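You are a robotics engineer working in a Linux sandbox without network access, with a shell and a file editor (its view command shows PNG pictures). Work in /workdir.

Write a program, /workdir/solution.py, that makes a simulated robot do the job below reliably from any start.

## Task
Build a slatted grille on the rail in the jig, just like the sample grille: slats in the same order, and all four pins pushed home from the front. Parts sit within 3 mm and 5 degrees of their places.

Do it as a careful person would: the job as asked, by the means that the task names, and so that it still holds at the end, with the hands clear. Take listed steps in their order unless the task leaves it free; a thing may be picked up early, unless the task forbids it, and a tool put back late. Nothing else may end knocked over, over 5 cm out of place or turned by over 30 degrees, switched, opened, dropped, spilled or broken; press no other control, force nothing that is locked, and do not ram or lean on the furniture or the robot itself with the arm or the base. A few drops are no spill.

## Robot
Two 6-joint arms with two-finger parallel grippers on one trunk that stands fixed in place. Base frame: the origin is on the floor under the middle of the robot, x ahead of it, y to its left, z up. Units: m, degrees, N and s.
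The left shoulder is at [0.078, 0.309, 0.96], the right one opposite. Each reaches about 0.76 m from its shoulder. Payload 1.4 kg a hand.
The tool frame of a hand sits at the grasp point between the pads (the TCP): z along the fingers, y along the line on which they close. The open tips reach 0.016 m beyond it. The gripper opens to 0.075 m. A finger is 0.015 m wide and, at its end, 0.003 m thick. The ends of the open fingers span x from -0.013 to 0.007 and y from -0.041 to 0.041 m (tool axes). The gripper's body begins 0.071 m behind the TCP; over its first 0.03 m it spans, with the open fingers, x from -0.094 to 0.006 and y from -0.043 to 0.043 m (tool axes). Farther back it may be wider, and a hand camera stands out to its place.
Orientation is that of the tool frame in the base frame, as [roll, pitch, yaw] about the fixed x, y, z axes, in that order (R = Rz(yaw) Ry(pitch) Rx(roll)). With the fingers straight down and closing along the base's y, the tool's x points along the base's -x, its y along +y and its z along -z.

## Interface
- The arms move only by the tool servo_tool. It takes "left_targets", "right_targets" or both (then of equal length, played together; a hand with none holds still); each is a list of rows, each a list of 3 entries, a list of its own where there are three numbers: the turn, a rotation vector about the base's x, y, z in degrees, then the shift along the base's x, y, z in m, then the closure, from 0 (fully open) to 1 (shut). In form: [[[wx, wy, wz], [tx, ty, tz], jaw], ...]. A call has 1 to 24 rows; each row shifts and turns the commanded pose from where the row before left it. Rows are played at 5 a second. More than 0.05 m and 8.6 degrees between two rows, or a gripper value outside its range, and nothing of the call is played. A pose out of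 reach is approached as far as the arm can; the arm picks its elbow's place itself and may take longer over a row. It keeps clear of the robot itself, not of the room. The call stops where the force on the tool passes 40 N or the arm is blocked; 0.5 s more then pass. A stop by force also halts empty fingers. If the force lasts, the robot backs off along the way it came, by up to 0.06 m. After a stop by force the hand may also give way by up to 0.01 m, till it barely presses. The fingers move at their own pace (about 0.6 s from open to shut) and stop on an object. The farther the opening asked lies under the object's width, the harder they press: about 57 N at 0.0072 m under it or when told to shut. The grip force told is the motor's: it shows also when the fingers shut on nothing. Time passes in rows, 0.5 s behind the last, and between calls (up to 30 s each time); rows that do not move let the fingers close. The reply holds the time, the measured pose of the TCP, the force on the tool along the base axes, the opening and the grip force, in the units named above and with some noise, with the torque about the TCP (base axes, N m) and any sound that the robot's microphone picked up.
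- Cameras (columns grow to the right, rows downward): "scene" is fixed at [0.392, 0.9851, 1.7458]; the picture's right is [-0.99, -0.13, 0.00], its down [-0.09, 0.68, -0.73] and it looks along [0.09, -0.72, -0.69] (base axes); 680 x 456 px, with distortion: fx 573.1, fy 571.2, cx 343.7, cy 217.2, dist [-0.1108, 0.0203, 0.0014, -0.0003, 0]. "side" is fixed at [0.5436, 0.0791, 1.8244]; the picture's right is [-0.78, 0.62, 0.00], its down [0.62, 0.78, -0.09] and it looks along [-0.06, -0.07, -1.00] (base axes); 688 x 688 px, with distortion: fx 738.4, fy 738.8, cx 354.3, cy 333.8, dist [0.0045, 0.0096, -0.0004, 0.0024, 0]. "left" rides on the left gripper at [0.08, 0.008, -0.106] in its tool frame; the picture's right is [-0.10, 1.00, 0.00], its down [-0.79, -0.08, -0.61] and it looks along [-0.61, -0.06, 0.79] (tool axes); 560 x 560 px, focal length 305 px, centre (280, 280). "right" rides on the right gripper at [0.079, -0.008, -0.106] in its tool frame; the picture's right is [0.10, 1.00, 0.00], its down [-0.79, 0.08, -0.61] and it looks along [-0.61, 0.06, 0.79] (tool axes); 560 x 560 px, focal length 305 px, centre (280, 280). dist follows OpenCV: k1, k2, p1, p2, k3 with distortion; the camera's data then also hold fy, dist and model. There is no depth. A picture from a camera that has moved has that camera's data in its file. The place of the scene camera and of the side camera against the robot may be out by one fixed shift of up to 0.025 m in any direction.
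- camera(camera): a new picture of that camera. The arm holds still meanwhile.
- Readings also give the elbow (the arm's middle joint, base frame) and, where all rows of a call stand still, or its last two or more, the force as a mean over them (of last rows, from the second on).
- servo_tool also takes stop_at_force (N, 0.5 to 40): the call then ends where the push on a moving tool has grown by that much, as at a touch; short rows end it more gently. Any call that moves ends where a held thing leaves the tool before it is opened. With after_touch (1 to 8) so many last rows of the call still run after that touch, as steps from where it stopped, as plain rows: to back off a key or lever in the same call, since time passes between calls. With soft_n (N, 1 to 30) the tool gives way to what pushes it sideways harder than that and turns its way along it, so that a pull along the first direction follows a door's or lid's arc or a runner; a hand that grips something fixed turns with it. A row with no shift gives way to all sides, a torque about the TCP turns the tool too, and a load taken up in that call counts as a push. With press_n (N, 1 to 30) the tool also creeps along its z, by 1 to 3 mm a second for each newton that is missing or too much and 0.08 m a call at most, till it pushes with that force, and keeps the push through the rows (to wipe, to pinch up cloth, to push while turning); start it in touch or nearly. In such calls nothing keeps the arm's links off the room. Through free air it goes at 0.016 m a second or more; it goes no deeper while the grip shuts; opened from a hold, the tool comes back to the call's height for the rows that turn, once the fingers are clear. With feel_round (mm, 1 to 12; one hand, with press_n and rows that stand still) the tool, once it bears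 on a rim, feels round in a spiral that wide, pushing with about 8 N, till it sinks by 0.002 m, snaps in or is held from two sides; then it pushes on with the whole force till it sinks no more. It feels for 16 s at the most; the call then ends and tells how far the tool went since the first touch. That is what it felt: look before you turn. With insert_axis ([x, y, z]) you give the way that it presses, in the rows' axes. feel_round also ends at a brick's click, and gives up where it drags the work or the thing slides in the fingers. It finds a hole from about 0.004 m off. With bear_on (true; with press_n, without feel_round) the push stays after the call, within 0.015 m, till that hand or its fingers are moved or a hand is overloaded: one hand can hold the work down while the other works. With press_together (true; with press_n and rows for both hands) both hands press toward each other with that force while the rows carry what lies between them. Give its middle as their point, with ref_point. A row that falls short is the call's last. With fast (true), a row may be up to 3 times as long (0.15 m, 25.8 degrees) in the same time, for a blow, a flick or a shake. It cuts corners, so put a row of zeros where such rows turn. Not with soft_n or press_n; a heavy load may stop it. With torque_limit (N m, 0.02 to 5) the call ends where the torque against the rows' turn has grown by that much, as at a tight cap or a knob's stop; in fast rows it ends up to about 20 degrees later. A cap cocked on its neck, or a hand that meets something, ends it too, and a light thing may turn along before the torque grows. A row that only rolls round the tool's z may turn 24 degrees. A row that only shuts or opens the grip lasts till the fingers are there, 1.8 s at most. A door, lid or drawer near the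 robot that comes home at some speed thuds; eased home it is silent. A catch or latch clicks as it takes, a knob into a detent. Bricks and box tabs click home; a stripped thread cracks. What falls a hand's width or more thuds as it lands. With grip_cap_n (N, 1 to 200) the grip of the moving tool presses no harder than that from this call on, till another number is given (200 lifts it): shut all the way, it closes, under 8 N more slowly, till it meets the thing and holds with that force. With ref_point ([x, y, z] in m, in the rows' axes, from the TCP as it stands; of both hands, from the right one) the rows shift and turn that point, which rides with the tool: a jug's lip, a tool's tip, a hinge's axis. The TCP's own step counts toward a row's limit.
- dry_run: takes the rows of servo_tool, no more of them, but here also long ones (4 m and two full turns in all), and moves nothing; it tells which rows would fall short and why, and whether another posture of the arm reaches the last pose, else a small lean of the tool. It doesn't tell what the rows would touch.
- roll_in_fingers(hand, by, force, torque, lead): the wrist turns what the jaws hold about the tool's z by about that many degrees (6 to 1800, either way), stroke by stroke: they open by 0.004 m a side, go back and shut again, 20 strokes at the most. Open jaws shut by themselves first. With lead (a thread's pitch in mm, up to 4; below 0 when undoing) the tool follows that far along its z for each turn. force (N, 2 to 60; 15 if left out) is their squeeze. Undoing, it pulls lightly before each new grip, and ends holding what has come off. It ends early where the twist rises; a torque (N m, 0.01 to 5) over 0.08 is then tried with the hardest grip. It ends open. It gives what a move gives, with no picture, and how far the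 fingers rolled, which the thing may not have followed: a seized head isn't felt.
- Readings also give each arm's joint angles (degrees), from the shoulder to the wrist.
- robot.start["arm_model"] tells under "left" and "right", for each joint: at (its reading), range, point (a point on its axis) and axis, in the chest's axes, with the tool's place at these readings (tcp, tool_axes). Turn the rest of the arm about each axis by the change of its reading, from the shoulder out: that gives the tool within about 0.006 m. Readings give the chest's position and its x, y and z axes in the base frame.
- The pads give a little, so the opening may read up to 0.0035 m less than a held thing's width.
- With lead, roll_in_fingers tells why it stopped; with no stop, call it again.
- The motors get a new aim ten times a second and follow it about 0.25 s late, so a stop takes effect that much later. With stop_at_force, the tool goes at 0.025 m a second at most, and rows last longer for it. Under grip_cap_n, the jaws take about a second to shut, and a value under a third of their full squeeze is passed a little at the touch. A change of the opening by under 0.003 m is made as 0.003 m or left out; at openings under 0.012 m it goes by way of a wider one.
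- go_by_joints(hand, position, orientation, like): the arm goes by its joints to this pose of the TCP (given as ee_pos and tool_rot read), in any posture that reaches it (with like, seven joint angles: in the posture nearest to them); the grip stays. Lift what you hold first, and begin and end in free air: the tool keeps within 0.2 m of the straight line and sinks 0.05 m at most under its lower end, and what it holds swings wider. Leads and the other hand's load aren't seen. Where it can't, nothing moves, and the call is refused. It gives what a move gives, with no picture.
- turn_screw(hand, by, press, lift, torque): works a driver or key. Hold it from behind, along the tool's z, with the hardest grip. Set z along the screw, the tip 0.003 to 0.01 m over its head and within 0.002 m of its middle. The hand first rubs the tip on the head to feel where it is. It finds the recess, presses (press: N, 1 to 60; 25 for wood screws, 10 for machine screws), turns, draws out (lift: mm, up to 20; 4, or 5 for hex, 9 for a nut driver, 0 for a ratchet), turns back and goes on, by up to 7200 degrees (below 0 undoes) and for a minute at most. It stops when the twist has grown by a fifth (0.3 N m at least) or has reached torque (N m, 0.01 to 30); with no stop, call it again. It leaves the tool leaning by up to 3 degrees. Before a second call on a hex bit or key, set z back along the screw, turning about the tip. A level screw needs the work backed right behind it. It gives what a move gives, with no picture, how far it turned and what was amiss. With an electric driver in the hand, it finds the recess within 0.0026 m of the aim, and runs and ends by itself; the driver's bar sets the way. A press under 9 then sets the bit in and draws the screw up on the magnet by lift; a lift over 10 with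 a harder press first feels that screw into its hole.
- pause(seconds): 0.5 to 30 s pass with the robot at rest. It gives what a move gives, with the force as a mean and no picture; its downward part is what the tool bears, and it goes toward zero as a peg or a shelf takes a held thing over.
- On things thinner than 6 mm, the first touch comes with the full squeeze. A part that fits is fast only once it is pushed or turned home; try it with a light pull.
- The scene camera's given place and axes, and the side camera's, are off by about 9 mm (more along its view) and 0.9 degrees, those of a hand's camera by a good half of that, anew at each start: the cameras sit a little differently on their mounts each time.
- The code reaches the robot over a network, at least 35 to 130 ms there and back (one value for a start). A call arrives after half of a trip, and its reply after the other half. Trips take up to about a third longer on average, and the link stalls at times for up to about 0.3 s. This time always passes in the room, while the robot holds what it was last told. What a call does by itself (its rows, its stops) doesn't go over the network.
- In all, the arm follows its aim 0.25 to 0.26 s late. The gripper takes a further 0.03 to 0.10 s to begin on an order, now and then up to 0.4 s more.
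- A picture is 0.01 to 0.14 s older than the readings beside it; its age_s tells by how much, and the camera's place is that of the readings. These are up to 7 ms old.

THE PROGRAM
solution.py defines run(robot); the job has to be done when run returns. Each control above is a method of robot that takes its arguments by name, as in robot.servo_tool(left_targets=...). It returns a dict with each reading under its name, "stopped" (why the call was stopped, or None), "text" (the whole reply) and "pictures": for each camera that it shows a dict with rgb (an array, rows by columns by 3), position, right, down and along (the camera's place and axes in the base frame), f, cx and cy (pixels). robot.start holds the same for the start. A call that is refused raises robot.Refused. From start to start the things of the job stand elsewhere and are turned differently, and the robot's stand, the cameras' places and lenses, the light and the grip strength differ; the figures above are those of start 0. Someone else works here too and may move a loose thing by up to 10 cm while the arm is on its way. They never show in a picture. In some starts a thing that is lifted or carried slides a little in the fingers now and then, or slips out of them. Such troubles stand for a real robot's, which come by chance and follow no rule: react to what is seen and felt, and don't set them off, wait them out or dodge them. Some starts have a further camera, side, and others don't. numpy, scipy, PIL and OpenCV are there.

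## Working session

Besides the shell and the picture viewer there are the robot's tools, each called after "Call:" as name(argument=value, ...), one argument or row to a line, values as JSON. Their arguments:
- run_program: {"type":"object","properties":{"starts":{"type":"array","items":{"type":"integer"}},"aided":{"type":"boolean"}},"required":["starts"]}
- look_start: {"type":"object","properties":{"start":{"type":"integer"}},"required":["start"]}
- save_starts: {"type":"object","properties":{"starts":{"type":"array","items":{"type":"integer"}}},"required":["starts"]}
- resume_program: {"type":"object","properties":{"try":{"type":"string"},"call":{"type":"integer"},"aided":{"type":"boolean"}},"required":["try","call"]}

Start 0 reads:
time_s: 0.0
left_ee_pos: [0.2825, 0.4365, 1.0087]
left_tool_rot: [179.0, 0.3, -179.9]
left_wrist_force: [-0.3, 0.1, -0.1]
left_moment: [0.03, -0.03, -0.01]
left_gripper_width: 0.075
left_grasp_force: 0.1
left_joint angles: [-26.7, 5.6, 0.0, 92.1, 81.5, 90.7, -26.6]
left_elbow: [0.1009, 0.321, 1.223]
right_ee_pos: [0.2875, -0.1715, 1.0095]
right_tool_rot: [179.4, 0.5, 180.0]
right_wrist_force: [0.3, 0.3, -0.6]
right_moment: [0.0, -0.02, -0.01]
right_gripper_width: 0.075
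right_grasp_force: 0.0
right_joint angles: [25.1, 5.8, 0.0, 91.7, 81.8, 89.7, 25.1]
right_elbow: [0.1018, -0.2799, 1.223]
chest position: [-0.0001, 0.0, 0.9599]
chest axes: [[1.0, 0.0004, 0.0], [-0.0004, 1.0, 0.0], [0.0, 0.0, 1.0]]
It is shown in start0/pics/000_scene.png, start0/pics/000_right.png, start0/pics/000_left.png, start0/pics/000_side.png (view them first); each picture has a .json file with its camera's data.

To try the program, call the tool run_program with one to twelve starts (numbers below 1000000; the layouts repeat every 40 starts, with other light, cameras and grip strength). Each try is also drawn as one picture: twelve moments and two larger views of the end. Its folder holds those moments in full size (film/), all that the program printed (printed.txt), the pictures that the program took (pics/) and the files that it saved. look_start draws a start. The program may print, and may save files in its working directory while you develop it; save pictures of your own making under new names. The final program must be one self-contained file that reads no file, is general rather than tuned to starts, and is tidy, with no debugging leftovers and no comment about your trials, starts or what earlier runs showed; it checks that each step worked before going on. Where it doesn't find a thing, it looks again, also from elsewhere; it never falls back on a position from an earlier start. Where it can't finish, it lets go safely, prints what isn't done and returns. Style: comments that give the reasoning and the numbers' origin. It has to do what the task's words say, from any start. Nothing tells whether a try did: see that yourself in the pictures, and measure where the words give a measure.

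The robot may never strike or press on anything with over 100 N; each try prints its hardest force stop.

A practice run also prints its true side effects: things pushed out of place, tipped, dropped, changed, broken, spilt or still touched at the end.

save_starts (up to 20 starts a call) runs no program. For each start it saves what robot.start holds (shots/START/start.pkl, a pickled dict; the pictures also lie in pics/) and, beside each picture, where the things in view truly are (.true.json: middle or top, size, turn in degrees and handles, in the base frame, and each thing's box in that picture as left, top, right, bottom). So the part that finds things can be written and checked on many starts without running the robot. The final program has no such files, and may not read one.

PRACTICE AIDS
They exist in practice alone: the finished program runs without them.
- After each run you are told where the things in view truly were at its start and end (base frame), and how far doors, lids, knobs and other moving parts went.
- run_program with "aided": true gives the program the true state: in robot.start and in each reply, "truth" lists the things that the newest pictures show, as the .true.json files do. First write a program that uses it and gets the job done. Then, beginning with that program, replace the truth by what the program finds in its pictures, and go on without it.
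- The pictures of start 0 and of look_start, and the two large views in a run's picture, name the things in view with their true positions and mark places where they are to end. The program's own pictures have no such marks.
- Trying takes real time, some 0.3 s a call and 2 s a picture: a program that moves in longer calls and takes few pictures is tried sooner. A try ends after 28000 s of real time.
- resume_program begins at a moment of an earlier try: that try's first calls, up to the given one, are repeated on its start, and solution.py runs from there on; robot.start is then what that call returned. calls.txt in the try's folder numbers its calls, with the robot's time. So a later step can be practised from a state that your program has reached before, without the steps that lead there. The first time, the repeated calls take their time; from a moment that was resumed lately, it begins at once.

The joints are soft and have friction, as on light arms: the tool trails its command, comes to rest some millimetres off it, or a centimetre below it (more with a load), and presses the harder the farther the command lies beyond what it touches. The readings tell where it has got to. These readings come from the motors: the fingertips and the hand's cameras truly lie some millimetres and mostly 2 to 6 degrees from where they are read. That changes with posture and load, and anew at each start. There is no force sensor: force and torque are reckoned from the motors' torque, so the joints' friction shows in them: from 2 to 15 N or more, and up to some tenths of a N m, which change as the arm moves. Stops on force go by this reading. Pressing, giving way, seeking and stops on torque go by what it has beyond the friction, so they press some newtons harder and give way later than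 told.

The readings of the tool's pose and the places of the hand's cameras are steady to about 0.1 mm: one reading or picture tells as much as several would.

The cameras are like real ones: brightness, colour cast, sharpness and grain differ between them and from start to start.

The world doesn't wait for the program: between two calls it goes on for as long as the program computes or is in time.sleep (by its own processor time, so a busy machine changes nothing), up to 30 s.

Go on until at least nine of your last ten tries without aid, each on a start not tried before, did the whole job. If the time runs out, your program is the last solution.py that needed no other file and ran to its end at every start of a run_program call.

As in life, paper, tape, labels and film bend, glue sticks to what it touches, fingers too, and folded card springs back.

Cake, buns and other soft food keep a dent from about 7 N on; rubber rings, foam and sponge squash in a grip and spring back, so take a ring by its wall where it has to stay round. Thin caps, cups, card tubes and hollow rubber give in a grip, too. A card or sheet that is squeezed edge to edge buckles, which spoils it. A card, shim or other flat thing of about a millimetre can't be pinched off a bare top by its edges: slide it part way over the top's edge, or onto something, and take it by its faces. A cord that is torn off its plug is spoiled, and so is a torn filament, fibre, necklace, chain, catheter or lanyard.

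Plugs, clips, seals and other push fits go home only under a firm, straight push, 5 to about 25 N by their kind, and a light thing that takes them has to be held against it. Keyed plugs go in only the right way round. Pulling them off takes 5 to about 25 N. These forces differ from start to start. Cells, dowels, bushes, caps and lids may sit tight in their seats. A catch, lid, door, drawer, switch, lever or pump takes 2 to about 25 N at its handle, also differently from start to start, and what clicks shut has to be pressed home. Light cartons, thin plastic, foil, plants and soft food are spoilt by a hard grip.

```bash
cd /workdir; ls -laR . | head -50; cat start0/pics/*.json; nproc; free -g; python3 -c "import cv2, scipy, numpy; print(cv2.__version__, scipy.__version__, numpy.__version__)"
```

```text
.:
total 16
drwxr-xr-x  4 agent agent 4096 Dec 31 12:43 .
drwxr-xr-x 22 root  root  4096 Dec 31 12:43 ..
drwxr-xr-x  2 agent agent 4096 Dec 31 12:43 pics
drwxr-xr-x  3 agent agent 4096 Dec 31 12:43 start0

./pics:
total 8
drwxr-xr-x 2 agent agent 4096 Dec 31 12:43 .
drwxr-xr-x 4 agent agent 4096 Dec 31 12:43 ..

./start0:
total 12
drwxr-xr-x 3 agent agent 4096 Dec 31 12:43 .
drwxr-xr-x 4 agent agent 4096 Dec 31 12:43 ..
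drwxr-xr-x 2 agent agent 4096 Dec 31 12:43 pics

./start0/pics:
total 2020
drwxr-xr-x 2 agent agent   4096 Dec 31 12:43 .
drwxr-xr-x 3 agent agent   4096 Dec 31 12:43 ..
-rw-r--r-- 1 agent agent    198 Jan  1  1970 000_left.json
-rw-r--r-- 1 agent agent 429074 Jan  1  1970 000_left.png
-rw-r--r-- 1 agent agent    197 Jan  1  1970 000_right.json
-rw-r--r-- 1 agent agent 513721 Jan  1  1970 000_right.png
-rw-r--r-- 1 agent agent    276 Jan  1  1970 000_scene.json
-rw-r--r-- 1 agent agent 406058 Jan  1  1970 000_scene.png
-rw-r--r-- 1 agent agent    275 Jan  1  1970 000_side.json
-rw-r--r-- 1 agent agent 687722 Jan  1  1970 000_side.png
{"position": [0.2015, 0.4411, 1.114], "right": [0.0972, 0.9951, 0.0174], "down": [0.7828, -0.0872, 0.6161], "along": [0.6146, -0.0463, -0.7875], "f": 305.1, "cx": 280.0, "cy": 280.0, "age_s": 0.022}{"position": [0.2069, -0.1803, 1.1161], "right": [-0.0958, 0.9953, 0.0096], "down": [0.781, 0.0692, 0.6207], "along": [0.6171, 0.067, -0.7841], "f": 305.1, "cx": 280.0, "cy": 280.0, "age_s": 0.021}{"position": [0.392, 0.9851, 1.7458], "right": [-0.9915, -0.1301, 0.0], "down": [-0.0895, 0.682, -0.7259], "along": [0.0945, -0.7197, -0.6878], "f": 573.1, "cx": 343.7, "cy": 217.2, "fy": 571.2, "dist": [-0.1108, 0.0203, 0.0014, -0.0003, 0], "model": "radial", "age_s": 0.091}{"position": [0.5436, 0.0791, 1.8244], "right": [-0.7843, 0.6204, 0.0], "down": [0.6179, 0.7811, -0.0894], "along": [-0.0555, -0.0701, -0.996], "f": 738.4, "cx": 354.3, "cy": 333.8, "fy": 738.8, "dist": [0.0045, 0.0096, -0.0004, 0.0024, 0], "model": "radial", "age_s": 0.074}2
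               total        used        free      shared  buff/cache   available
Mem:               3           0           3           0           0           3
Swap:              0           0           0
4.12.0 1.16.1 2.3.5
```

View /workdir/start0/pics/000_scene.png

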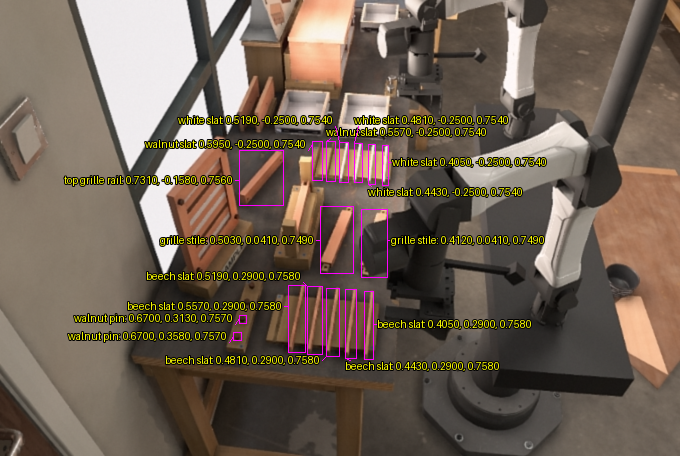

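View /workdir/start0/pics/000_side.png

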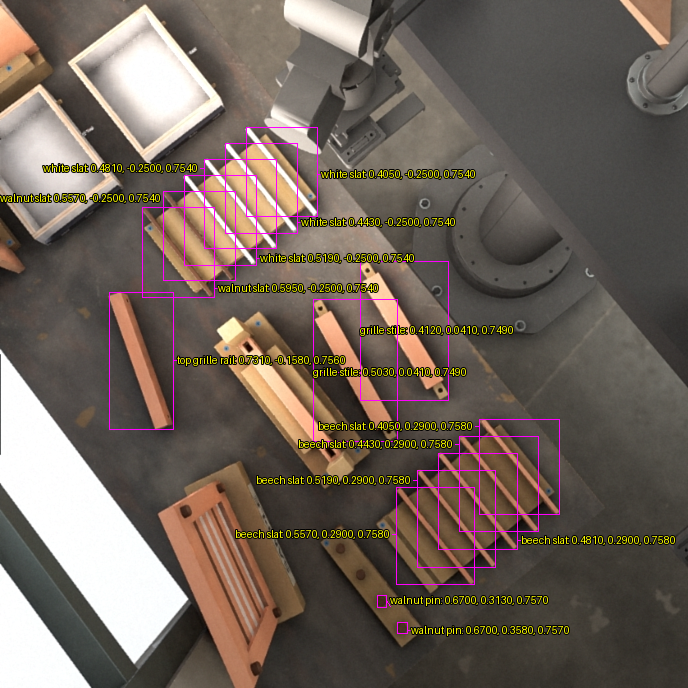

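View /workdir/start0/pics/000_left.png

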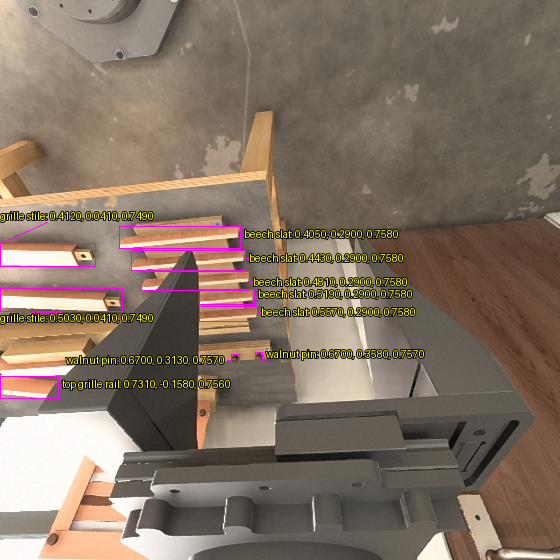

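View /workdir/start0/pics/000_right.png

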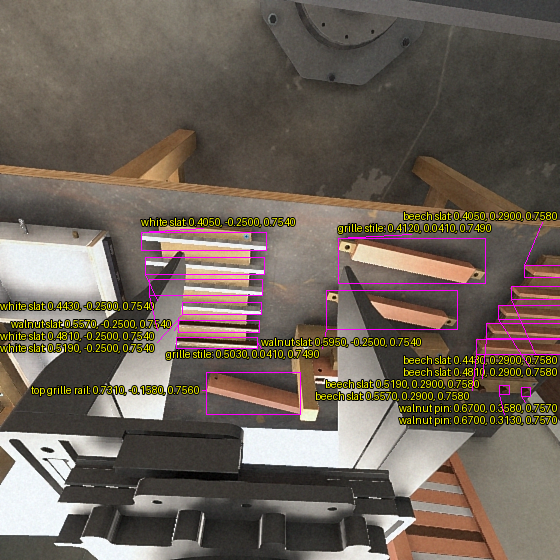

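Call:
save_starts(
  starts=[0,1,2,3,4,5,6,7,8,9,10,11,12,13,14,15,16,17,18,19],
)

```text
shots/0: start.pkl, pics/000_scene.true.json, pics/000_right.true.json, pics/000_left.true.json, pics/000_side.true.json
shots/1: start.pkl, pics/000_scene.true.json, pics/000_right.true.json, pics/000_left.true.json, pics/000_side.true.json
shots/2: start.pkl, pics/000_scene.true.json, pics/000_right.true.json, pics/000_left.true.json, pics/000_side.true.json
shots/3: start.pkl, pics/000_scene.true.json, pics/000_right.true.json, pics/000_left.true.json, pics/000_side.true.json
shots/4: start.pkl, pics/000_scene.true.json, pics/000_right.true.json, pics/000_left.true.json, pics/000_side.true.json
shots/5: start.pkl, pics/000_scene.true.json, pics/000_right.true.json, pics/000_left.true.json, pics/000_side.true.json
shots/6: start.pkl, pics/000_scene.true.json, pics/000_right.true.json, pics/000_left.true.json, pics/000_side.true.json
shots/7: start.pkl, pics/000_scene.true.json, pics/000_right.true.json, pics/000_left.true.json, pics/000_side.true.json
shots/8: start.pkl, pics/000_scene.true.json, pics/000_right.true.json, pics/000_left.true.json, pics/000_side.true.json
shots/9: start.pkl, pics/000_scene.true.json, pics/000_right.true.json, pics/000_left.true.json, pics/000_side.true.json
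shots/10: start.pkl, pics/000_scene.true.json, pics/000_right.true.json, pics/000_left.true.json, pics/000_side.true.json
shots/11: start.pkl, pics/000_scene.true.json, pics/000_right.true.json, pics/000_left.true.json, pics/000_side.true.json
shots/12: start.pkl, pics/000_scene.true.json, pics/000_right.true.json, pics/000_left.true.json, pics/000_side.true.json
shots/13: start.pkl, pics/000_scene.true.json, pics/000_right.true.json, pics/000_left.true.json, pics/000_side.true.json
shots/14: start.pkl, pics/000_scene.true.json, pics/000_right.true.json, pics/000_left.true.json, pics/000_side.true.json
shots/15: start.pkl, pics/000_scene.true.json, pics/000_right.true.json, pics/000_left.true.json, pics/000_side.true.json
shots/16: start.pkl, pics/000_scene.true.json, pics/000_right.true.json, pics/000_left.true.json, pics/000_side.true.json
shots/17: start.pkl, pics/000_scene.true.json, pics/000_right.true.json, pics/000_left.true.json, pics/000_side.true.json
shots/18: start.pkl, pics/000_scene.true.json, pics/000_right.true.json, pics/000_left.true.json, pics/000_side.true.json
shots/19: start.pkl, pics/000_scene.true.json, pics/000_right.true.json, pics/000_left.true.json, pics/000_side.true.json
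```

```bash
cd /workdir; ls -R shots/0; cat shots/0/pics/*side*.true.json
```

```text
shots/0:
pics
start.pkl

shots/0/pics:
000_left.json
000_left.png
000_left.true.json
000_right.json
000_right.png
000_right.true.json
000_scene.json
000_scene.png
000_scene.true.json
000_side.json
000_side.png
000_side.true.json
{"time_s": 0.0, "things": [{"name": "grille stile", "centre": [0.412, 0.041, 0.749], "size": [0.026, 0.018, 0.223], "yaw": -8.0, "tilt": 90, "foot_top_z": [0.74, 0.758], "box": [360, 261, 448, 400]}, {"name": "grille stile", "centre": [0.503, 0.041, 0.749], "size": [0.026, 0.018, 0.223], "yaw": -9.0, "tilt": 90, "foot_top_z": [0.74, 0.758], "box": [313, 299, 397, 441]}, {"name": "white slat", "centre": [0.405, -0.25, 0.754], "size": [0.162, 0.006, 0.013], "yaw": -90.0, "tilt": 0, "foot_top_z": [0.748, 0.761], "box": [246, 127, 317, 216]}, {"name": "beech slat", "centre": [0.405, 0.29, 0.758], "size": [0.162, 0.006, 0.02], "yaw": -90.0, "tilt": 0, "foot_top_z": [0.748, 0.768], "box": [479, 419, 559, 514]}, {"name": "walnut slat", "centre": [0.557, -0.25, 0.754], "size": [0.162, 0.006, 0.013], "yaw": -90.0, "tilt": 0, "foot_top_z": [0.748, 0.761], "box": [163, 191, 235, 280]}, {"name": "beech slat", "centre": [0.443, 0.29, 0.758], "size": [0.162, 0.006, 0.02], "yaw": -90.0, "tilt": 0, "foot_top_z": [0.748, 0.768], "box": [459, 436, 538, 531]}, {"name": "white slat", "centre": [0.443, -0.25, 0.754], "size": [0.162, 0.006, 0.013], "yaw": -90.0, "tilt": 0, "foot_top_z": [0.748, 0.761], "box": [225, 143, 297, 233]}, {"name": "beech slat", "centre": [0.481, 0.29, 0.758], "size": [0.162, 0.006, 0.02], "yaw": -90.0, "tilt": 0, "foot_top_z": [0.748, 0.768], "box": [438, 453, 517, 549]}, {"name": "white slat", "centre": [0.481, -0.25, 0.754], "size": [0.162, 0.006, 0.013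], "yaw": -90.0, "tilt": 0, "foot_top_z": [0.748, 0.761], "box": [204, 159, 276, 248]}, {"name": "beech slat", "centre": [0.519, 0.29, 0.758], "size": [0.162, 0.006, 0.02], "yaw": -90.0, "tilt": 0, "foot_top_z": [0.748, 0.768], "box": [417, 470, 495, 567]}, {"name": "walnut slat", "centre": [0.595, -0.25, 0.754], "size": [0.162, 0.006, 0.013], "yaw": -90.0, "tilt": 0, "foot_top_z": [0.748, 0.761], "box": [142, 207, 214, 297]}, {"name": "beech slat", "centre": [0.557, 0.29, 0.758], "size": [0.162, 0.006, 0.02], "yaw": -90.0, "tilt": 0, "foot_top_z": [0.748, 0.768], "box": [396, 487, 474, 584]}, {"name": "white slat", "centre": [0.519, -0.25, 0.754], "size": [0.162, 0.006, 0.013], "yaw": -90.0, "tilt": 0, "foot_top_z": [0.748, 0.761], "box": [184, 175, 256, 265]}, {"name": "top grille rail", "centre": [0.731, -0.158, 0.756], "size": [0.2, 0.018, 0.032], "yaw": -108.0, "tilt": 0, "foot_top_z": [0.74, 0.772], "box": [109, 292, 173, 429]}, {"name": "walnut pin", "centre": [0.67, 0.358, 0.757], "size": [0.013, 0.013, 0.026], "yaw": -90.0, "tilt": 0, "foot_top_z": [0.744, 0.77], "box": [397, 622, 407, 633]}, {"name": "walnut pin", "centre": [0.67, 0.313, 0.757], "size": [0.013, 0.013, 0.026], "yaw": -90.0, "tilt": 0, "foot_top_z": [0.744, 0.77], "box": [377, 595, 386, 607]}]}
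```

Call:
save_starts(
  starts=[20,21,22,23,24,25,26,27,28,29,30,31,32,33,34,35,36,37,38,39],
)

```text
shots/20: start.pkl, pics/000_scene.true.json, pics/000_right.true.json, pics/000_left.true.json, pics/000_side.true.json
shots/21: start.pkl, pics/000_scene.true.json, pics/000_right.true.json, pics/000_left.true.json, pics/000_side.true.json
shots/22: start.pkl, pics/000_scene.true.json, pics/000_right.true.json, pics/000_left.true.json, pics/000_side.true.json
shots/23: start.pkl, pics/000_scene.true.json, pics/000_right.true.json, pics/000_left.true.json, pics/000_side.true.json
shots/24: start.pkl, pics/000_scene.true.json, pics/000_right.true.json, pics/000_left.true.json, pics/000_side.true.json
shots/25: start.pkl, pics/000_scene.true.json, pics/000_right.true.json, pics/000_left.true.json, pics/000_side.true.json
shots/26: start.pkl, pics/000_scene.true.json, pics/000_right.true.json, pics/000_left.true.json, pics/000_side.true.json
shots/27: start.pkl, pics/000_scene.true.json, pics/000_right.true.json, pics/000_left.true.json, pics/000_side.true.json
shots/28: start.pkl, pics/000_scene.true.json, pics/000_right.true.json, pics/000_left.true.json, pics/000_side.true.json
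shots/29: start.pkl, pics/000_scene.true.json, pics/000_right.true.json, pics/000_left.true.json, pics/000_side.true.json
shots/30: start.pkl, pics/000_scene.true.json, pics/000_right.true.json, pics/000_left.true.json, pics/000_side.true.json
shots/31: start.pkl, pics/000_scene.true.json, pics/000_right.true.json, pics/000_left.true.json, pics/000_side.true.json
shots/32: start.pkl, pics/000_scene.true.json, pics/000_right.true.json, pics/000_left.true.json, pics/000_side.true.json
shots/33: start.pkl, pics/000_scene.true.json, pics/000_right.true.json, pics/000_left.true.json, pics/000_side.true.json
shots/34: start.pkl, pics/000_scene.true.json, pics/000_right.true.json, pics/000_left.true.json, pics/000_side.true.json
shots/35: start.pkl, pics/000_scene.true.json, pics/000_right.true.json, pics/000_left.true.json, pics/000_side.true.json
shots/36: start.pkl, pics/000_scene.true.json, pics/000_right.true.json, pics/000_left.true.json, pics/000_side.true.json
shots/37: start.pkl, pics/000_scene.true.json, pics/000_right.true.json, pics/000_left.true.json, pics/000_side.true.json
shots/38: start.pkl, pics/000_scene.true.json, pics/000_right.true.json, pics/000_left.true.json, pics/000_side.true.json
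shots/39: start.pkl, pics/000_scene.true.json, pics/000_right.true.json, pics/000_left.true.json, pics/000_side.true.json
```

```bash
cd /workdir; python3 -c "
import pickle
d=pickle.load(open('shots/0/start.pkl','rb'))
for k,v in d.items():
    if k=='pictures':
        for c,p in v.items(): print(c,{a:(b if a!='rgb' else b.shape) for a,b in p.items()})
    else: print(k,v)
"; for c in scene left right; do cat shots/0/pics/000_$c.true.json | python3 -c "
import json,sys
d=json.load(sys.stdin)
print([t['name'] for t in d['things']], d.keys())"; done
```

```text
stopped None
text time_s: 0.0
left_ee_pos: [0.2825, 0.4365, 1.0087]
left_tool_rot: [179.0, 0.3, -179.9]
left_wrist_force: [-0.3, 0.1, -0.1]
left_moment: [0.03, -0.03, -0.01]
left_gripper_width: 0.075
left_grasp_force: 0.1
left_joint angles: [-26.7, 5.6, 0.0, 92.1, 81.5, 90.7, -26.6]
left_elbow: [0.1009, 0.321, 1.223]
right_ee_pos: [0.2875, -0.1715, 1.0095]
right_tool_rot: [179.4, 0.5, 180.0]
right_wrist_force: [0.3, 0.3, -0.6]
right_moment: [0.0, -0.02, -0.01]
right_gripper_width: 0.075
right_grasp_force: 0.0
right_joint angles: [25.1, 5.8, 0.0, 91.7, 81.8, 89.7, 25.1]
right_elbow: [0.1018, -0.2799, 1.223]
chest position: [-0.0001, 0.0, 0.9599]
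chest axes: [[1.0, 0.0004, 0.0], [-0.0004, 1.0, 0.0], [0.0, 0.0, 1.0]]
time_s 0.0
left_ee_pos [0.2825, 0.4365, 1.0087]
left_tool_rot [179.0, 0.3, -179.9]
left_wrist_force [-0.3, 0.1, -0.1]
left_moment [0.03, -0.03, -0.01]
left_gripper_width 0.075
left_grasp_force 0.1
left_joint angles [-26.7, 5.6, 0.0, 92.1, 81.5, 90.7, -26.6]
left_elbow [0.1009, 0.321, 1.223]
right_ee_pos [0.2875, -0.1715, 1.0095]
right_tool_rot [179.4, 0.5, 180.0]
right_wrist_force [0.3, 0.3, -0.6]
right_moment [0.0, -0.02, -0.01]
right_gripper_width 0.075
right_grasp_force 0.0
right_joint angles [25.1, 5.8, 0.0, 91.7, 81.8, 89.7, 25.1]
right_elbow [0.1018, -0.2799, 1.223]
chest position [-0.0001, 0.0, 0.9599]
chest axes [[1.0, 0.0004, 0.0], [-0.0004, 1.0, 0.0], [0.0, 0.0, 1.0]]
scene {'position': array([0.392 , 0.9851, 1.7458]), 'right': array([-0.9915, -0.1301,  0.    ]), 'down': array([-0.0895,  0.682 , -0.7259]), 'along': array([ 0.0945, -0.7197, -0.6878]), 'f': 573.1, 'cx': 343.7, 'cy': 217.2, 'fy': 571.2, 'dist': array([-0.1108,  0.0203,  0.0014, -0.0003,  0.    ]), 'model': 'radial', 'age_s': 0.091, 'rgb': (456, 680, 3)}
right {'position': array([ 0.2069, -0.1803,  1.1161]), 'right': array([-0.0958,  0.9953,  0.0096]), 'down': array([0.781 , 0.0692, 0.6207]), 'along': array([ 0.6171,  0.067 , -0.7841]), 'f': 305.1, 'cx': 280.0, 'cy': 280.0, 'age_s': 0.021, 'rgb': (560, 560, 3)}
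left {'position': array([0.2015, 0.4411, 1.114 ]), 'right': array([0.0972, 0.9951, 0.0174]), 'down': array([ 0.7828, -0.0872,  0.6161]), 'along': array([ 0.6146, -0.0463, -0.7875]), 'f': 305.1, 'cx': 280.0, 'cy': 280.0, 'age_s': 0.022, 'rgb': (560, 560, 3)}
side {'position': array([0.5436, 0.0791, 1.8244]), 'right': array([-0.7843,  0.6204,  0.    ]), 'down': array([ 0.6179,  0.7811, -0.0894]), 'along': array([-0.0555, -0.0701, -0.996 ]), 'f': 738.4, 'cx': 354.3, 'cy': 333.8, 'fy': 738.8, 'dist': array([ 0.0045,  0.0096, -0.0004,  0.0024,  0.    ]), 'model': 'radial', 'age_s': 0.074, 'rgb': (688, 688, 3)}
arm_model {'left': {'at': [-26.74, 5.6, 0.0, 92.13, 81.54, 90.7, -26.63], 'range': [[-148.0, 173.0], [-88.0, 118.0], [0.0, 0.0], [2.0, 175.0], [-88.0, 88.0], [2.0, 178.0], [-118.0, 118.0]], 'point': [[0.06, 0.3, -0.0409], [0.0779, 0.309, 0.0], [0.0779, 0.309, 0.0], [0.1009, 0.3206, 0.2627], [0.3249, 0.4334, 0.2893], [0.361, 0.4516, 0.2158], [0.3259, 0.4344, 0.18]], 'axis': [[0.0, 0.0, -1.0], [-0.4499, 0.8931, 0.0], [0.0, 0.0, 0.0], [-0.4499, 0.8931, 0.0], [-0.4499, 0.8931, 0.0], [0.893, 0.4499, 0.0128], [-0.0059, -0.0167, 0.9998]], 'slides': [False, False, False, False, False, False, False], 'tcp': [0.2827, 0.4366, 0.0487], 'tool_axes': [[-1.0, -0.0018, -0.006], [-0.0019, 0.9999, 0.0167], [0.0059, 0.0167, -0.9998]]}, 'right': {'at': [25.13, 5.75, 0.0, 91.72, 81.83, 89.65, 25.13], 'range': [[-148.0, 173.0], [-88.0, 118.0], [0.0, 0.0], [2.0, 175.0], [-88.0, 88.0], [2.0, 178.0], [-118.0, 118.0]], 'point': [[0.06, -0.3, -0.0409], [0.0781, -0.2915, 0.0], [0.0781, -0.2915, 0.0], [0.1021, -0.2802, 0.2627], [0.3291, -0.1738, 0.2903], [0.3656, -0.1567, 0.2168], [0.3302, -0.1731, 0.181]], 'axis': [[0.0, 0.0, 1.0], [-0.4246, 0.9054, 0.0], [0.0, 0.0, 0.0], [-0.4246, 0.9054, 0.0], [-0.4246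, 0.9054, 0.0], [-0.9053, -0.4246, -0.0121], [0.0084, 0.0106, -0.9999]], 'slides': [False, False, False, False, False, False, False], 'tcp': [0.2873, -0.1717, 0.0496], 'tool_axes': [[-1.0, 0.0001, -0.0084], [0.0, 0.9999, 0.0106], [0.0084, 0.0106, -0.9999]]}}
['grille stile', 'grille stile', 'white slat', 'beech slat', 'walnut slat', 'beech slat', 'white slat', 'beech slat', 'white slat', 'beech slat', 'walnut slat', 'beech slat', 'white slat', 'top grille rail', 'walnut pin', 'walnut pin'] dict_keys(['time_s', 'things'])
['grille stile', 'grille stile', 'white slat', 'beech slat', 'walnut slat', 'beech slat', 'white slat', 'beech slat', 'white slat', 'beech slat', 'walnut slat', 'beech slat', 'white slat', 'top grille rail', 'walnut pin', 'walnut pin'] dict_keys(['time_s', 'things'])
['grille stile', 'grille stile', 'white slat', 'beech slat', 'walnut slat', 'beech slat', 'white slat', 'beech slat', 'white slat', 'beech slat', 'walnut slat', 'beech slat', 'white slat', 'top grille rail', 'walnut pin', 'walnut pin'] dict_keys(['time_s', 'things'])
```

```bash
cd /workdir; mkdir -p dev; cat > dev/summ.py <<'E'
import json,glob,pickle,sys
def truth(s):
    th={}
    for f in glob.glob(f'/workdir/shots/{s}/pics/*.true.json'):
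        for t in json.load(open(f))['things']:
            th[(t['name'],tuple(t.get('centre',t.get('top',[]))))]=t
    return list(th.values())
if __name__=='__main__':
  for s in range(40):
    th=truth(s)
    d=pickle.load(open(f'/workdir/shots/{s}/start.pkl','rb'))
    print('==',s,'chest',d['chest position'], d['chest axes'][0], 'L',d['left_ee_pos'],'R',d['right_ee_pos'])
    g={}
    for t in th: g.setdefault(t['name'],[]).append(t)
    if s>=int(sys.argv[1]): continue
    for n,l in g.items():
        l.sort(key=lambda t:t['centre'])
        print('  ',n,len(l),l[0]['size'],l[0]['foot_top_z'],[(t['centre'][0],t['centre'][1],int(t['yaw'])) for t in l])
E
python3 dev/summ.py 8
```

```text
== 0 chest [-0.0001, 0.0, 0.9599] [1.0, 0.0004, 0.0] L [0.2825, 0.4365, 1.0087] R [0.2875, -0.1715, 1.0095]
   grille stile 2 [0.026, 0.018, 0.223] [0.74, 0.758] [(0.412, 0.041, -8), (0.503, 0.041, -9)]
   white slat 4 [0.162, 0.006, 0.013] [0.748, 0.761] [(0.405, -0.25, -90), (0.443, -0.25, -90), (0.481, -0.25, -90), (0.519, -0.25, -90)]
   beech slat 5 [0.162, 0.006, 0.02] [0.748, 0.768] [(0.405, 0.29, -90), (0.443, 0.29, -90), (0.481, 0.29, -90), (0.519, 0.29, -90), (0.557, 0.29, -90)]
   walnut slat 2 [0.162, 0.006, 0.013] [0.748, 0.761] [(0.557, -0.25, -90), (0.595, -0.25, -90)]
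   top grille rail 1 [0.2, 0.018, 0.032] [0.74, 0.772] [(0.731, -0.158, -108)]
   walnut pin 2 [0.013, 0.013, 0.026] [0.744, 0.77] [(0.67, 0.313, -90), (0.67, 0.358, -90)]
== 1 chest [-0.0, 0.0, 0.96] [1.0, 0.0, 0.0] L [0.2918, 0.4115, 1.0076] R [0.2964, -0.2604, 1.0096]
   grille stile 2 [0.026, 0.018, 0.223] [0.74, 0.758] [(0.372, 0.024, -2), (0.458, -0.066, -8)]
   white slat 4 [0.162, 0.006, 0.013] [0.748, 0.761] [(0.355, -0.3, -90), (0.393, -0.3, -90), (0.431, -0.3, -90), (0.469, -0.3, -90)]
   beech slat 5 [0.162, 0.006, 0.02] [0.748, 0.768] [(0.355, 0.24, -90), (0.393, 0.24, -90), (0.431, 0.24, -90), (0.469, 0.24, -90), (0.507, 0.24, -90)]
   walnut slat 2 [0.162, 0.006, 0.013] [0.748, 0.761] [(0.507, -0.3, -90), (0.545, -0.3, -90)]
   top grille rail 1 [0.2, 0.018, 0.032] [0.74, 0.772] [(0.592, -0.309, -92)]
   walnut pin 2 [0.013, 0.013, 0.026] [0.744, 0.77] [(0.62, 0.262, -90), (0.62, 0.307, -90)]
== 2 chest [0.0001, -0.0001, 0.96] [1.0, 0.0, 0.0] L [0.3076, 0.3005, 1.0093] R [0.2791, -0.2799, 1.0094]
   grille stile 2 [0.026, 0.018, 0.223] [0.74, 0.758] [(0.251, -0.079, 10), (0.363, -0.015, 6)]
   white slat 4 [0.162, 0.006, 0.013] [0.748, 0.761] [(0.255, -0.3, -90), (0.293, -0.3, -90), (0.331, -0.3, -90), (0.369, -0.3, -90)]
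   beech slat 5 [0.162, 0.006, 0.02] [0.748, 0.768] [(0.255, 0.24, -90), (0.293, 0.24, -90), (0.331, 0.24, -90), (0.369, 0.24, -90), (0.407, 0.24, -90)]
   walnut slat 2 [0.162, 0.006, 0.013] [0.748, 0.761] [(0.407, -0.3, -90), (0.445, -0.3, -90)]
   top grille rail 1 [0.2, 0.018, 0.032] [0.74, 0.772] [(0.629, -0.283, -58)]
   walnut pin 2 [0.013, 0.013, 0.026] [0.744, 0.77] [(0.52, 0.262, -90), (0.52, 0.307, -90)]
== 3 chest [0.0001, -0.0, 0.9599] [1.0, 0.0004, 0.0] L [0.3088, 0.1316, 1.0095] R [0.2941, -0.1583, 1.0095]
   grille stile 2 [0.026, 0.018, 0.223] [0.74, 0.758] [(0.347, 0.115, -10), (0.426, 0.104, -8)]
   white slat 4 [0.162, 0.006, 0.013] [0.748, 0.761] [(0.355, -0.2, -90), (0.393, -0.2, -90), (0.431, -0.2, -90), (0.469, -0.2, -90)]
   beech slat 5 [0.162, 0.006, 0.02] [0.748, 0.768] [(0.355, 0.34, -90), (0.393, 0.34, -90), (0.431, 0.34, -90), (0.469, 0.34, -90), (0.507, 0.34, -90)]
   walnut slat 2 [0.162, 0.006, 0.013] [0.748, 0.761] [(0.507, -0.2, -90), (0.545, -0.2, -90)]
   top grille rail 1 [0.2, 0.018, 0.032] [0.74, 0.772] [(0.721, -0.151, -121)]
   walnut pin 2 [0.013, 0.013, 0.026] [0.744, 0.77] [(0.62, 0.363, -90), (0.62, 0.408, -90)]
== 4 chest [0.0, 0.0, 0.96] [1.0, 0.0004, 0.0] L [0.2872, 0.4182, 1.0069] R [0.292, -0.1614, 1.0095]
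   grille stile 2 [0.026, 0.018, 0.223] [0.74, 0.758] [(0.257, -0.018, -12), (0.353, -0.043, 16)]
   white slat 4 [0.162, 0.006, 0.013] [0.748, 0.761] [(0.255, -0.25, -90), (0.293, -0.25, -90), (0.331, -0.25, -90), (0.369, -0.25, -90)]
   beech slat 5 [0.162, 0.006, 0.02] [0.748, 0.768] [(0.255, 0.29, -90), (0.293, 0.29, -90), (0.331, 0.29, -90), (0.369, 0.29, -90), (0.407, 0.29, -90)]
   walnut slat 2 [0.162, 0.006, 0.013] [0.748, 0.761] [(0.407, -0.25, -90), (0.445, -0.25, -90)]
   top grille rail 1 [0.2, 0.018, 0.032] [0.74, 0.772] [(0.551, -0.23, -81)]
   walnut pin 2 [0.013, 0.013, 0.026] [0.744, 0.77] [(0.52, 0.313, -90), (0.52, 0.358, -90)]
== 5 chest [-0.0002, 0.0001, 0.96] [1.0, 0.0, 0.0] L [0.2813, 0.4371, 1.0088] R [0.327, -0.2219, 1.0093]
   grille stile 2 [0.026, 0.018, 0.223] [0.74, 0.758] [(0.393, 0.049, 1), (0.489, 0.045, -16)]
   white slat 4 [0.162, 0.006, 0.013] [0.748, 0.761] [(0.405, -0.25, -90), (0.443, -0.25, -90), (0.481, -0.25, -90), (0.519, -0.25, -90)]
   beech slat 5 [0.162, 0.006, 0.02] [0.748, 0.768] [(0.405, 0.29, -90), (0.443, 0.29, -90), (0.481, 0.29, -90), (0.519, 0.29, -90), (0.557, 0.29, -90)]
   walnut slat 2 [0.162, 0.006, 0.013] [0.748, 0.761] [(0.557, -0.25, -90), (0.595, -0.25, -90)]
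   top grille rail 1 [0.2, 0.018, 0.032] [0.74, 0.772] [(0.785, -0.133, 87)]
   walnut pin 2 [0.013, 0.013, 0.026] [0.744, 0.77] [(0.67, 0.312, -90), (0.67, 0.357, -90)]
== 6 chest [-0.0002, -0.0001, 0.96] [1.0, 0.0, 0.0] L [0.2652, 0.4563, 1.0078] R [0.2563, -0.4692, 1.0083]
   grille stile 2 [0.026, 0.018, 0.223] [0.74, 0.758] [(0.361, 0.119, -7), (0.441, 0.058, 10)]
   white slat 4 [0.162, 0.006, 0.013] [0.748, 0.761] [(0.355, -0.2, -90), (0.393, -0.2, -90), (0.431, -0.2, -90), (0.469, -0.2, -90)]
   beech slat 5 [0.162, 0.006, 0.02] [0.748, 0.768] [(0.355, 0.34, -90), (0.393, 0.34, -90), (0.431, 0.34, -90), (0.469, 0.34, -90), (0.507, 0.34, -90)]
   walnut slat 2 [0.162, 0.006, 0.013] [0.748, 0.761] [(0.507, -0.2, -90), (0.545, -0.2, -90)]
   top grille rail 1 [0.2, 0.018, 0.032] [0.74, 0.772] [(0.68, -0.064, -99)]
   walnut pin 2 [0.013, 0.013, 0.026] [0.744, 0.77] [(0.62, 0.362, -90), (0.62, 0.407, -90)]
== 7 chest [-0.0001, 0.0001, 0.96] [1.0, 0.0, 0.0] L [0.2712, 0.0453, 1.0094] R [0.301, -0.2553, 1.0093]
   grille stile 2 [0.026, 0.018, 0.223] [0.74, 0.758] [(0.252, -0.034, -8), (0.364, -0.017, -6)]
   white slat 4 [0.162, 0.006, 0.013] [0.748, 0.761] [(0.255, -0.3, -90), (0.293, -0.3, -90), (0.331, -0.3, -90), (0.369, -0.3, -90)]
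   beech slat 5 [0.162, 0.006, 0.02] [0.748, 0.768] [(0.255, 0.24, -90), (0.293, 0.24, -90), (0.331, 0.24, -90), (0.369, 0.24, -90), (0.407, 0.24, -90)]
   walnut slat 2 [0.162, 0.006, 0.013] [0.748, 0.761] [(0.407, -0.3, -90), (0.445, -0.3, -90)]
   top grille rail 1 [0.2, 0.018, 0.032] [0.74, 0.772] [(0.6, -0.213, -94)]
   walnut pin 2 [0.013, 0.013, 0.026] [0.744, 0.77] [(0.52, 0.262, -90), (0.52, 0.307, -90)]
== 8 chest [0.0001, 0.0, 0.96] [1.0, 0.0, 0.0] L [0.3074, 0.3008, 1.0092] R [0.2981, -0.2593, 1.0097]
== 9 chest [-0.0001, -0.0001, 0.9601] [1.0, 0.0004, 0.0] L [0.2837, 0.4313, 1.0081] R [0.2957, -0.1596, 1.0092]
== 10 chest [-0.0, -0.0, 0.96] [1.0, 0.0, 0.0] L [0.3063, 0.2982, 1.0098] R [0.3043, -0.3225, 1.0095]
== 11 chest [0.0, 0.0001, 0.9599] [1.0, 0.0, 0.0] L [0.3149, 0.2967, 1.0113] R [0.2812, -0.2768, 1.0093]
== 12 chest [0.0001, 0.0001, 0.96] [1.0, 0.0004, 0.0] L [0.2681, 0.4516, 1.0078] R [0.2868, -0.1686, 1.009]
== 13 chest [-0.0, 0.0001, 0.9601] [1.0, 0.0004, 0.0] L [0.2665, 0.4575, 1.007] R [0.304, -0.1431, 1.0095]
== 14 chest [0.0, -0.0, 0.96] [1.0, 0.0, 0.0] L [0.2908, 0.4191, 1.0084] R [0.2254, -0.5055, 1.0089]
== 15 chest [0.0001, 0.0, 0.96] [1.0, 0.0, 0.0] L [0.2671, 0.0717, 1.0075] R [0.319, -0.2332, 1.0097]
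== 16 chest [0.0, -0.0, 0.96] [1.0, 0.0004, 0.0] L [0.2912, 0.4195, 1.0084] R [0.225, -0.5014, 1.0087]
== 17 chest [-0.0, 0.0001, 0.96] [1.0, 0.0004, 0.0] L [0.2659, 0.0653, 1.0097] R [0.2828, -0.1768, 1.0097]
== 18 chest [0.0001, -0.0, 0.96] [1.0, 0.0004, 0.0] L [0.2684, 0.4546, 1.0076] R [0.2573, -0.4727, 1.0096]
== 19 chest [-0.0001, 0.0001, 0.9599] [1.0, 0.0, 0.0] L [0.2833, 0.4302, 1.0089] R [0.3139, -0.2385, 1.0097]
== 20 chest [-0.0, -0.0001, 0.9601] [1.0, 0.0004, 0.0] L [0.3035, 0.1383, 1.0105] R [0.2916, -0.1564, 1.0097]
== 21 chest [-0.0, -0.0002, 0.9598] [1.0, 0.0, 0.0] L [0.2726, 0.0313, 1.0101] R [0.2927, -0.2651, 1.0093]
== 22 chest [0.0, 0.0002, 0.9601] [1.0, 0.0, 0.0] L [0.3017, 0.1428, 1.0094] R [0.3095, -0.1265, 1.0094]
== 23 chest [0.0001, -0.0, 0.9601] [1.0, 0.0, 0.0] L [0.2669, 0.0621, 1.0096] R [0.3166, -0.2355, 1.0098]
== 24 chest [-0.0001, -0.0003, 0.9601] [1.0, 0.0004, 0.0] L [0.2676, 0.0602, 1.0096] R [0.3143, -0.2428, 1.0094]
== 25 chest [-0.0001, -0.0, 0.96] [1.0, 0.0, 0.0] L [0.2804, 0.432, 1.0073] R [0.3168, -0.2362, 1.0099]
== 26 chest [-0.0002, -0.0001, 0.9601] [1.0, 0.0, 0.0] L [0.2782, 0.4379, 1.0081] R [0.3231, -0.2268, 1.0095]
== 27 chest [0.0, -0.0, 0.9599] [1.0, 0.0004, 0.0] L [0.2681, 0.4519, 1.0058] R [0.2855, -0.1726, 1.009]
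== 28 chest [0.0, 0.0001, 0.9599] [1.0, 0.0004, 0.0] L [0.2666, 0.4518, 1.0047] R [0.253, -0.4736, 1.0081]
== 29 chest [0.0, -0.0, 0.9601] [1.0, 0.0004, 0.0] L [0.2695, 0.4531, 1.0076] R [0.2948, -0.1518, 1.0096]
== 30 chest [-0.0001, 0.0001, 0.96] [1.0, 0.0, 0.0] L [0.2462, 0.48, 1.0103] R [0.2735, -0.4459, 1.0087]
== 31 chest [0.0002, -0.0, 0.9599] [1.0, 0.0004, 0.0] L [0.3064, 0.135, 1.0099] R [0.3065, -0.1302, 1.0088]
== 32 chest [0.0, 0.0001, 0.9599] [1.0, 0.0004, 0.0] L [0.2815, 0.4314, 1.007] R [0.2777, -0.1805, 1.0106]
== 33 chest [-0.0, 0.0001, 0.96] [1.0, 0.0, 0.0] L [0.2663, 0.4556, 1.0081] R [0.3112, -0.1263, 1.0096]
== 34 chest [0.0001, 0.0002, 0.96] [1.0, 0.0004, 0.0] L [0.2809, 0.4357, 1.0068] R [0.2399, -0.4904, 1.0074]
== 35 chest [0.0, 0.0, 0.9599] [1.0, 0.0004, 0.0] L [0.2817, 0.4318, 1.0086] R [0.2955, -0.1589, 1.01]
== 36 chest [0.0001, -0.0, 0.96] [1.0, 0.0, 0.0] L [0.2708, 0.0432, 1.0098] R [0.3333, -0.3052, 1.0096]
== 37 chest [-0.0, -0.0002, 0.96] [1.0, 0.0, 0.0] L [0.2575, 0.4723, 1.0089] R [0.2664, -0.4558, 1.0073]
== 38 chest [0.0, -0.0, 0.96] [1.0, 0.0, 0.0] L [0.2848, 0.4304, 1.0081] R [0.3228, -0.2269, 1.0095]
== 39 chest [-0.0001, 0.0, 0.9601] [1.0, 0.0, 0.0] L [0.2962, 0.1547, 1.0101] R [0.3094, -0.1266, 1.0093]
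```

```bash
cd /workdir; python3 -c "
import cv2,numpy as np,pickle
ims=[]
for s in range(1,7):
    d=pickle.load(open(f'shots/{s}/start.pkl','rb'))
    im=d['pictures']['side']['rgb']
    print(im.shape,d['pictures']['side']['position'],d['pictures']['scene']['rgb'].shape,d['pictures']['scene']['position'])
    ims.append(cv2.resize(im,(640,640))[:,:,::-1])
cv2.imwrite('dev/a.png',np.vstack([np.hstack(ims[:3]),np.hstack(ims[3:])]))
"
```

```text
(688, 688, 3) [0.0808 0.0676 2.164 ] (456, 680, 3) [0.6718 0.8022 1.8755]
(688, 688, 3) [0.0481 0.0556 1.821 ] (456, 680, 3) [-0.1812 -0.441   1.5878]
(688, 688, 3) [-0.261  -0.8291  2.154 ] (456, 680, 3) [ 0.5142 -0.5515  1.6064]
(688, 688, 3) [0.1223 0.2573 1.8219] (456, 680, 3) [ 0.6452 -0.4654  1.6229]
(688, 688, 3) [0.3158 0.0209 1.8177] (456, 680, 3) [0.7219 0.6131 1.5833]
(688, 688, 3) [ 0.2975 -0.0449  2.2052] (456, 680, 3) [ 0.1889 -0.4896  1.69  ]
```

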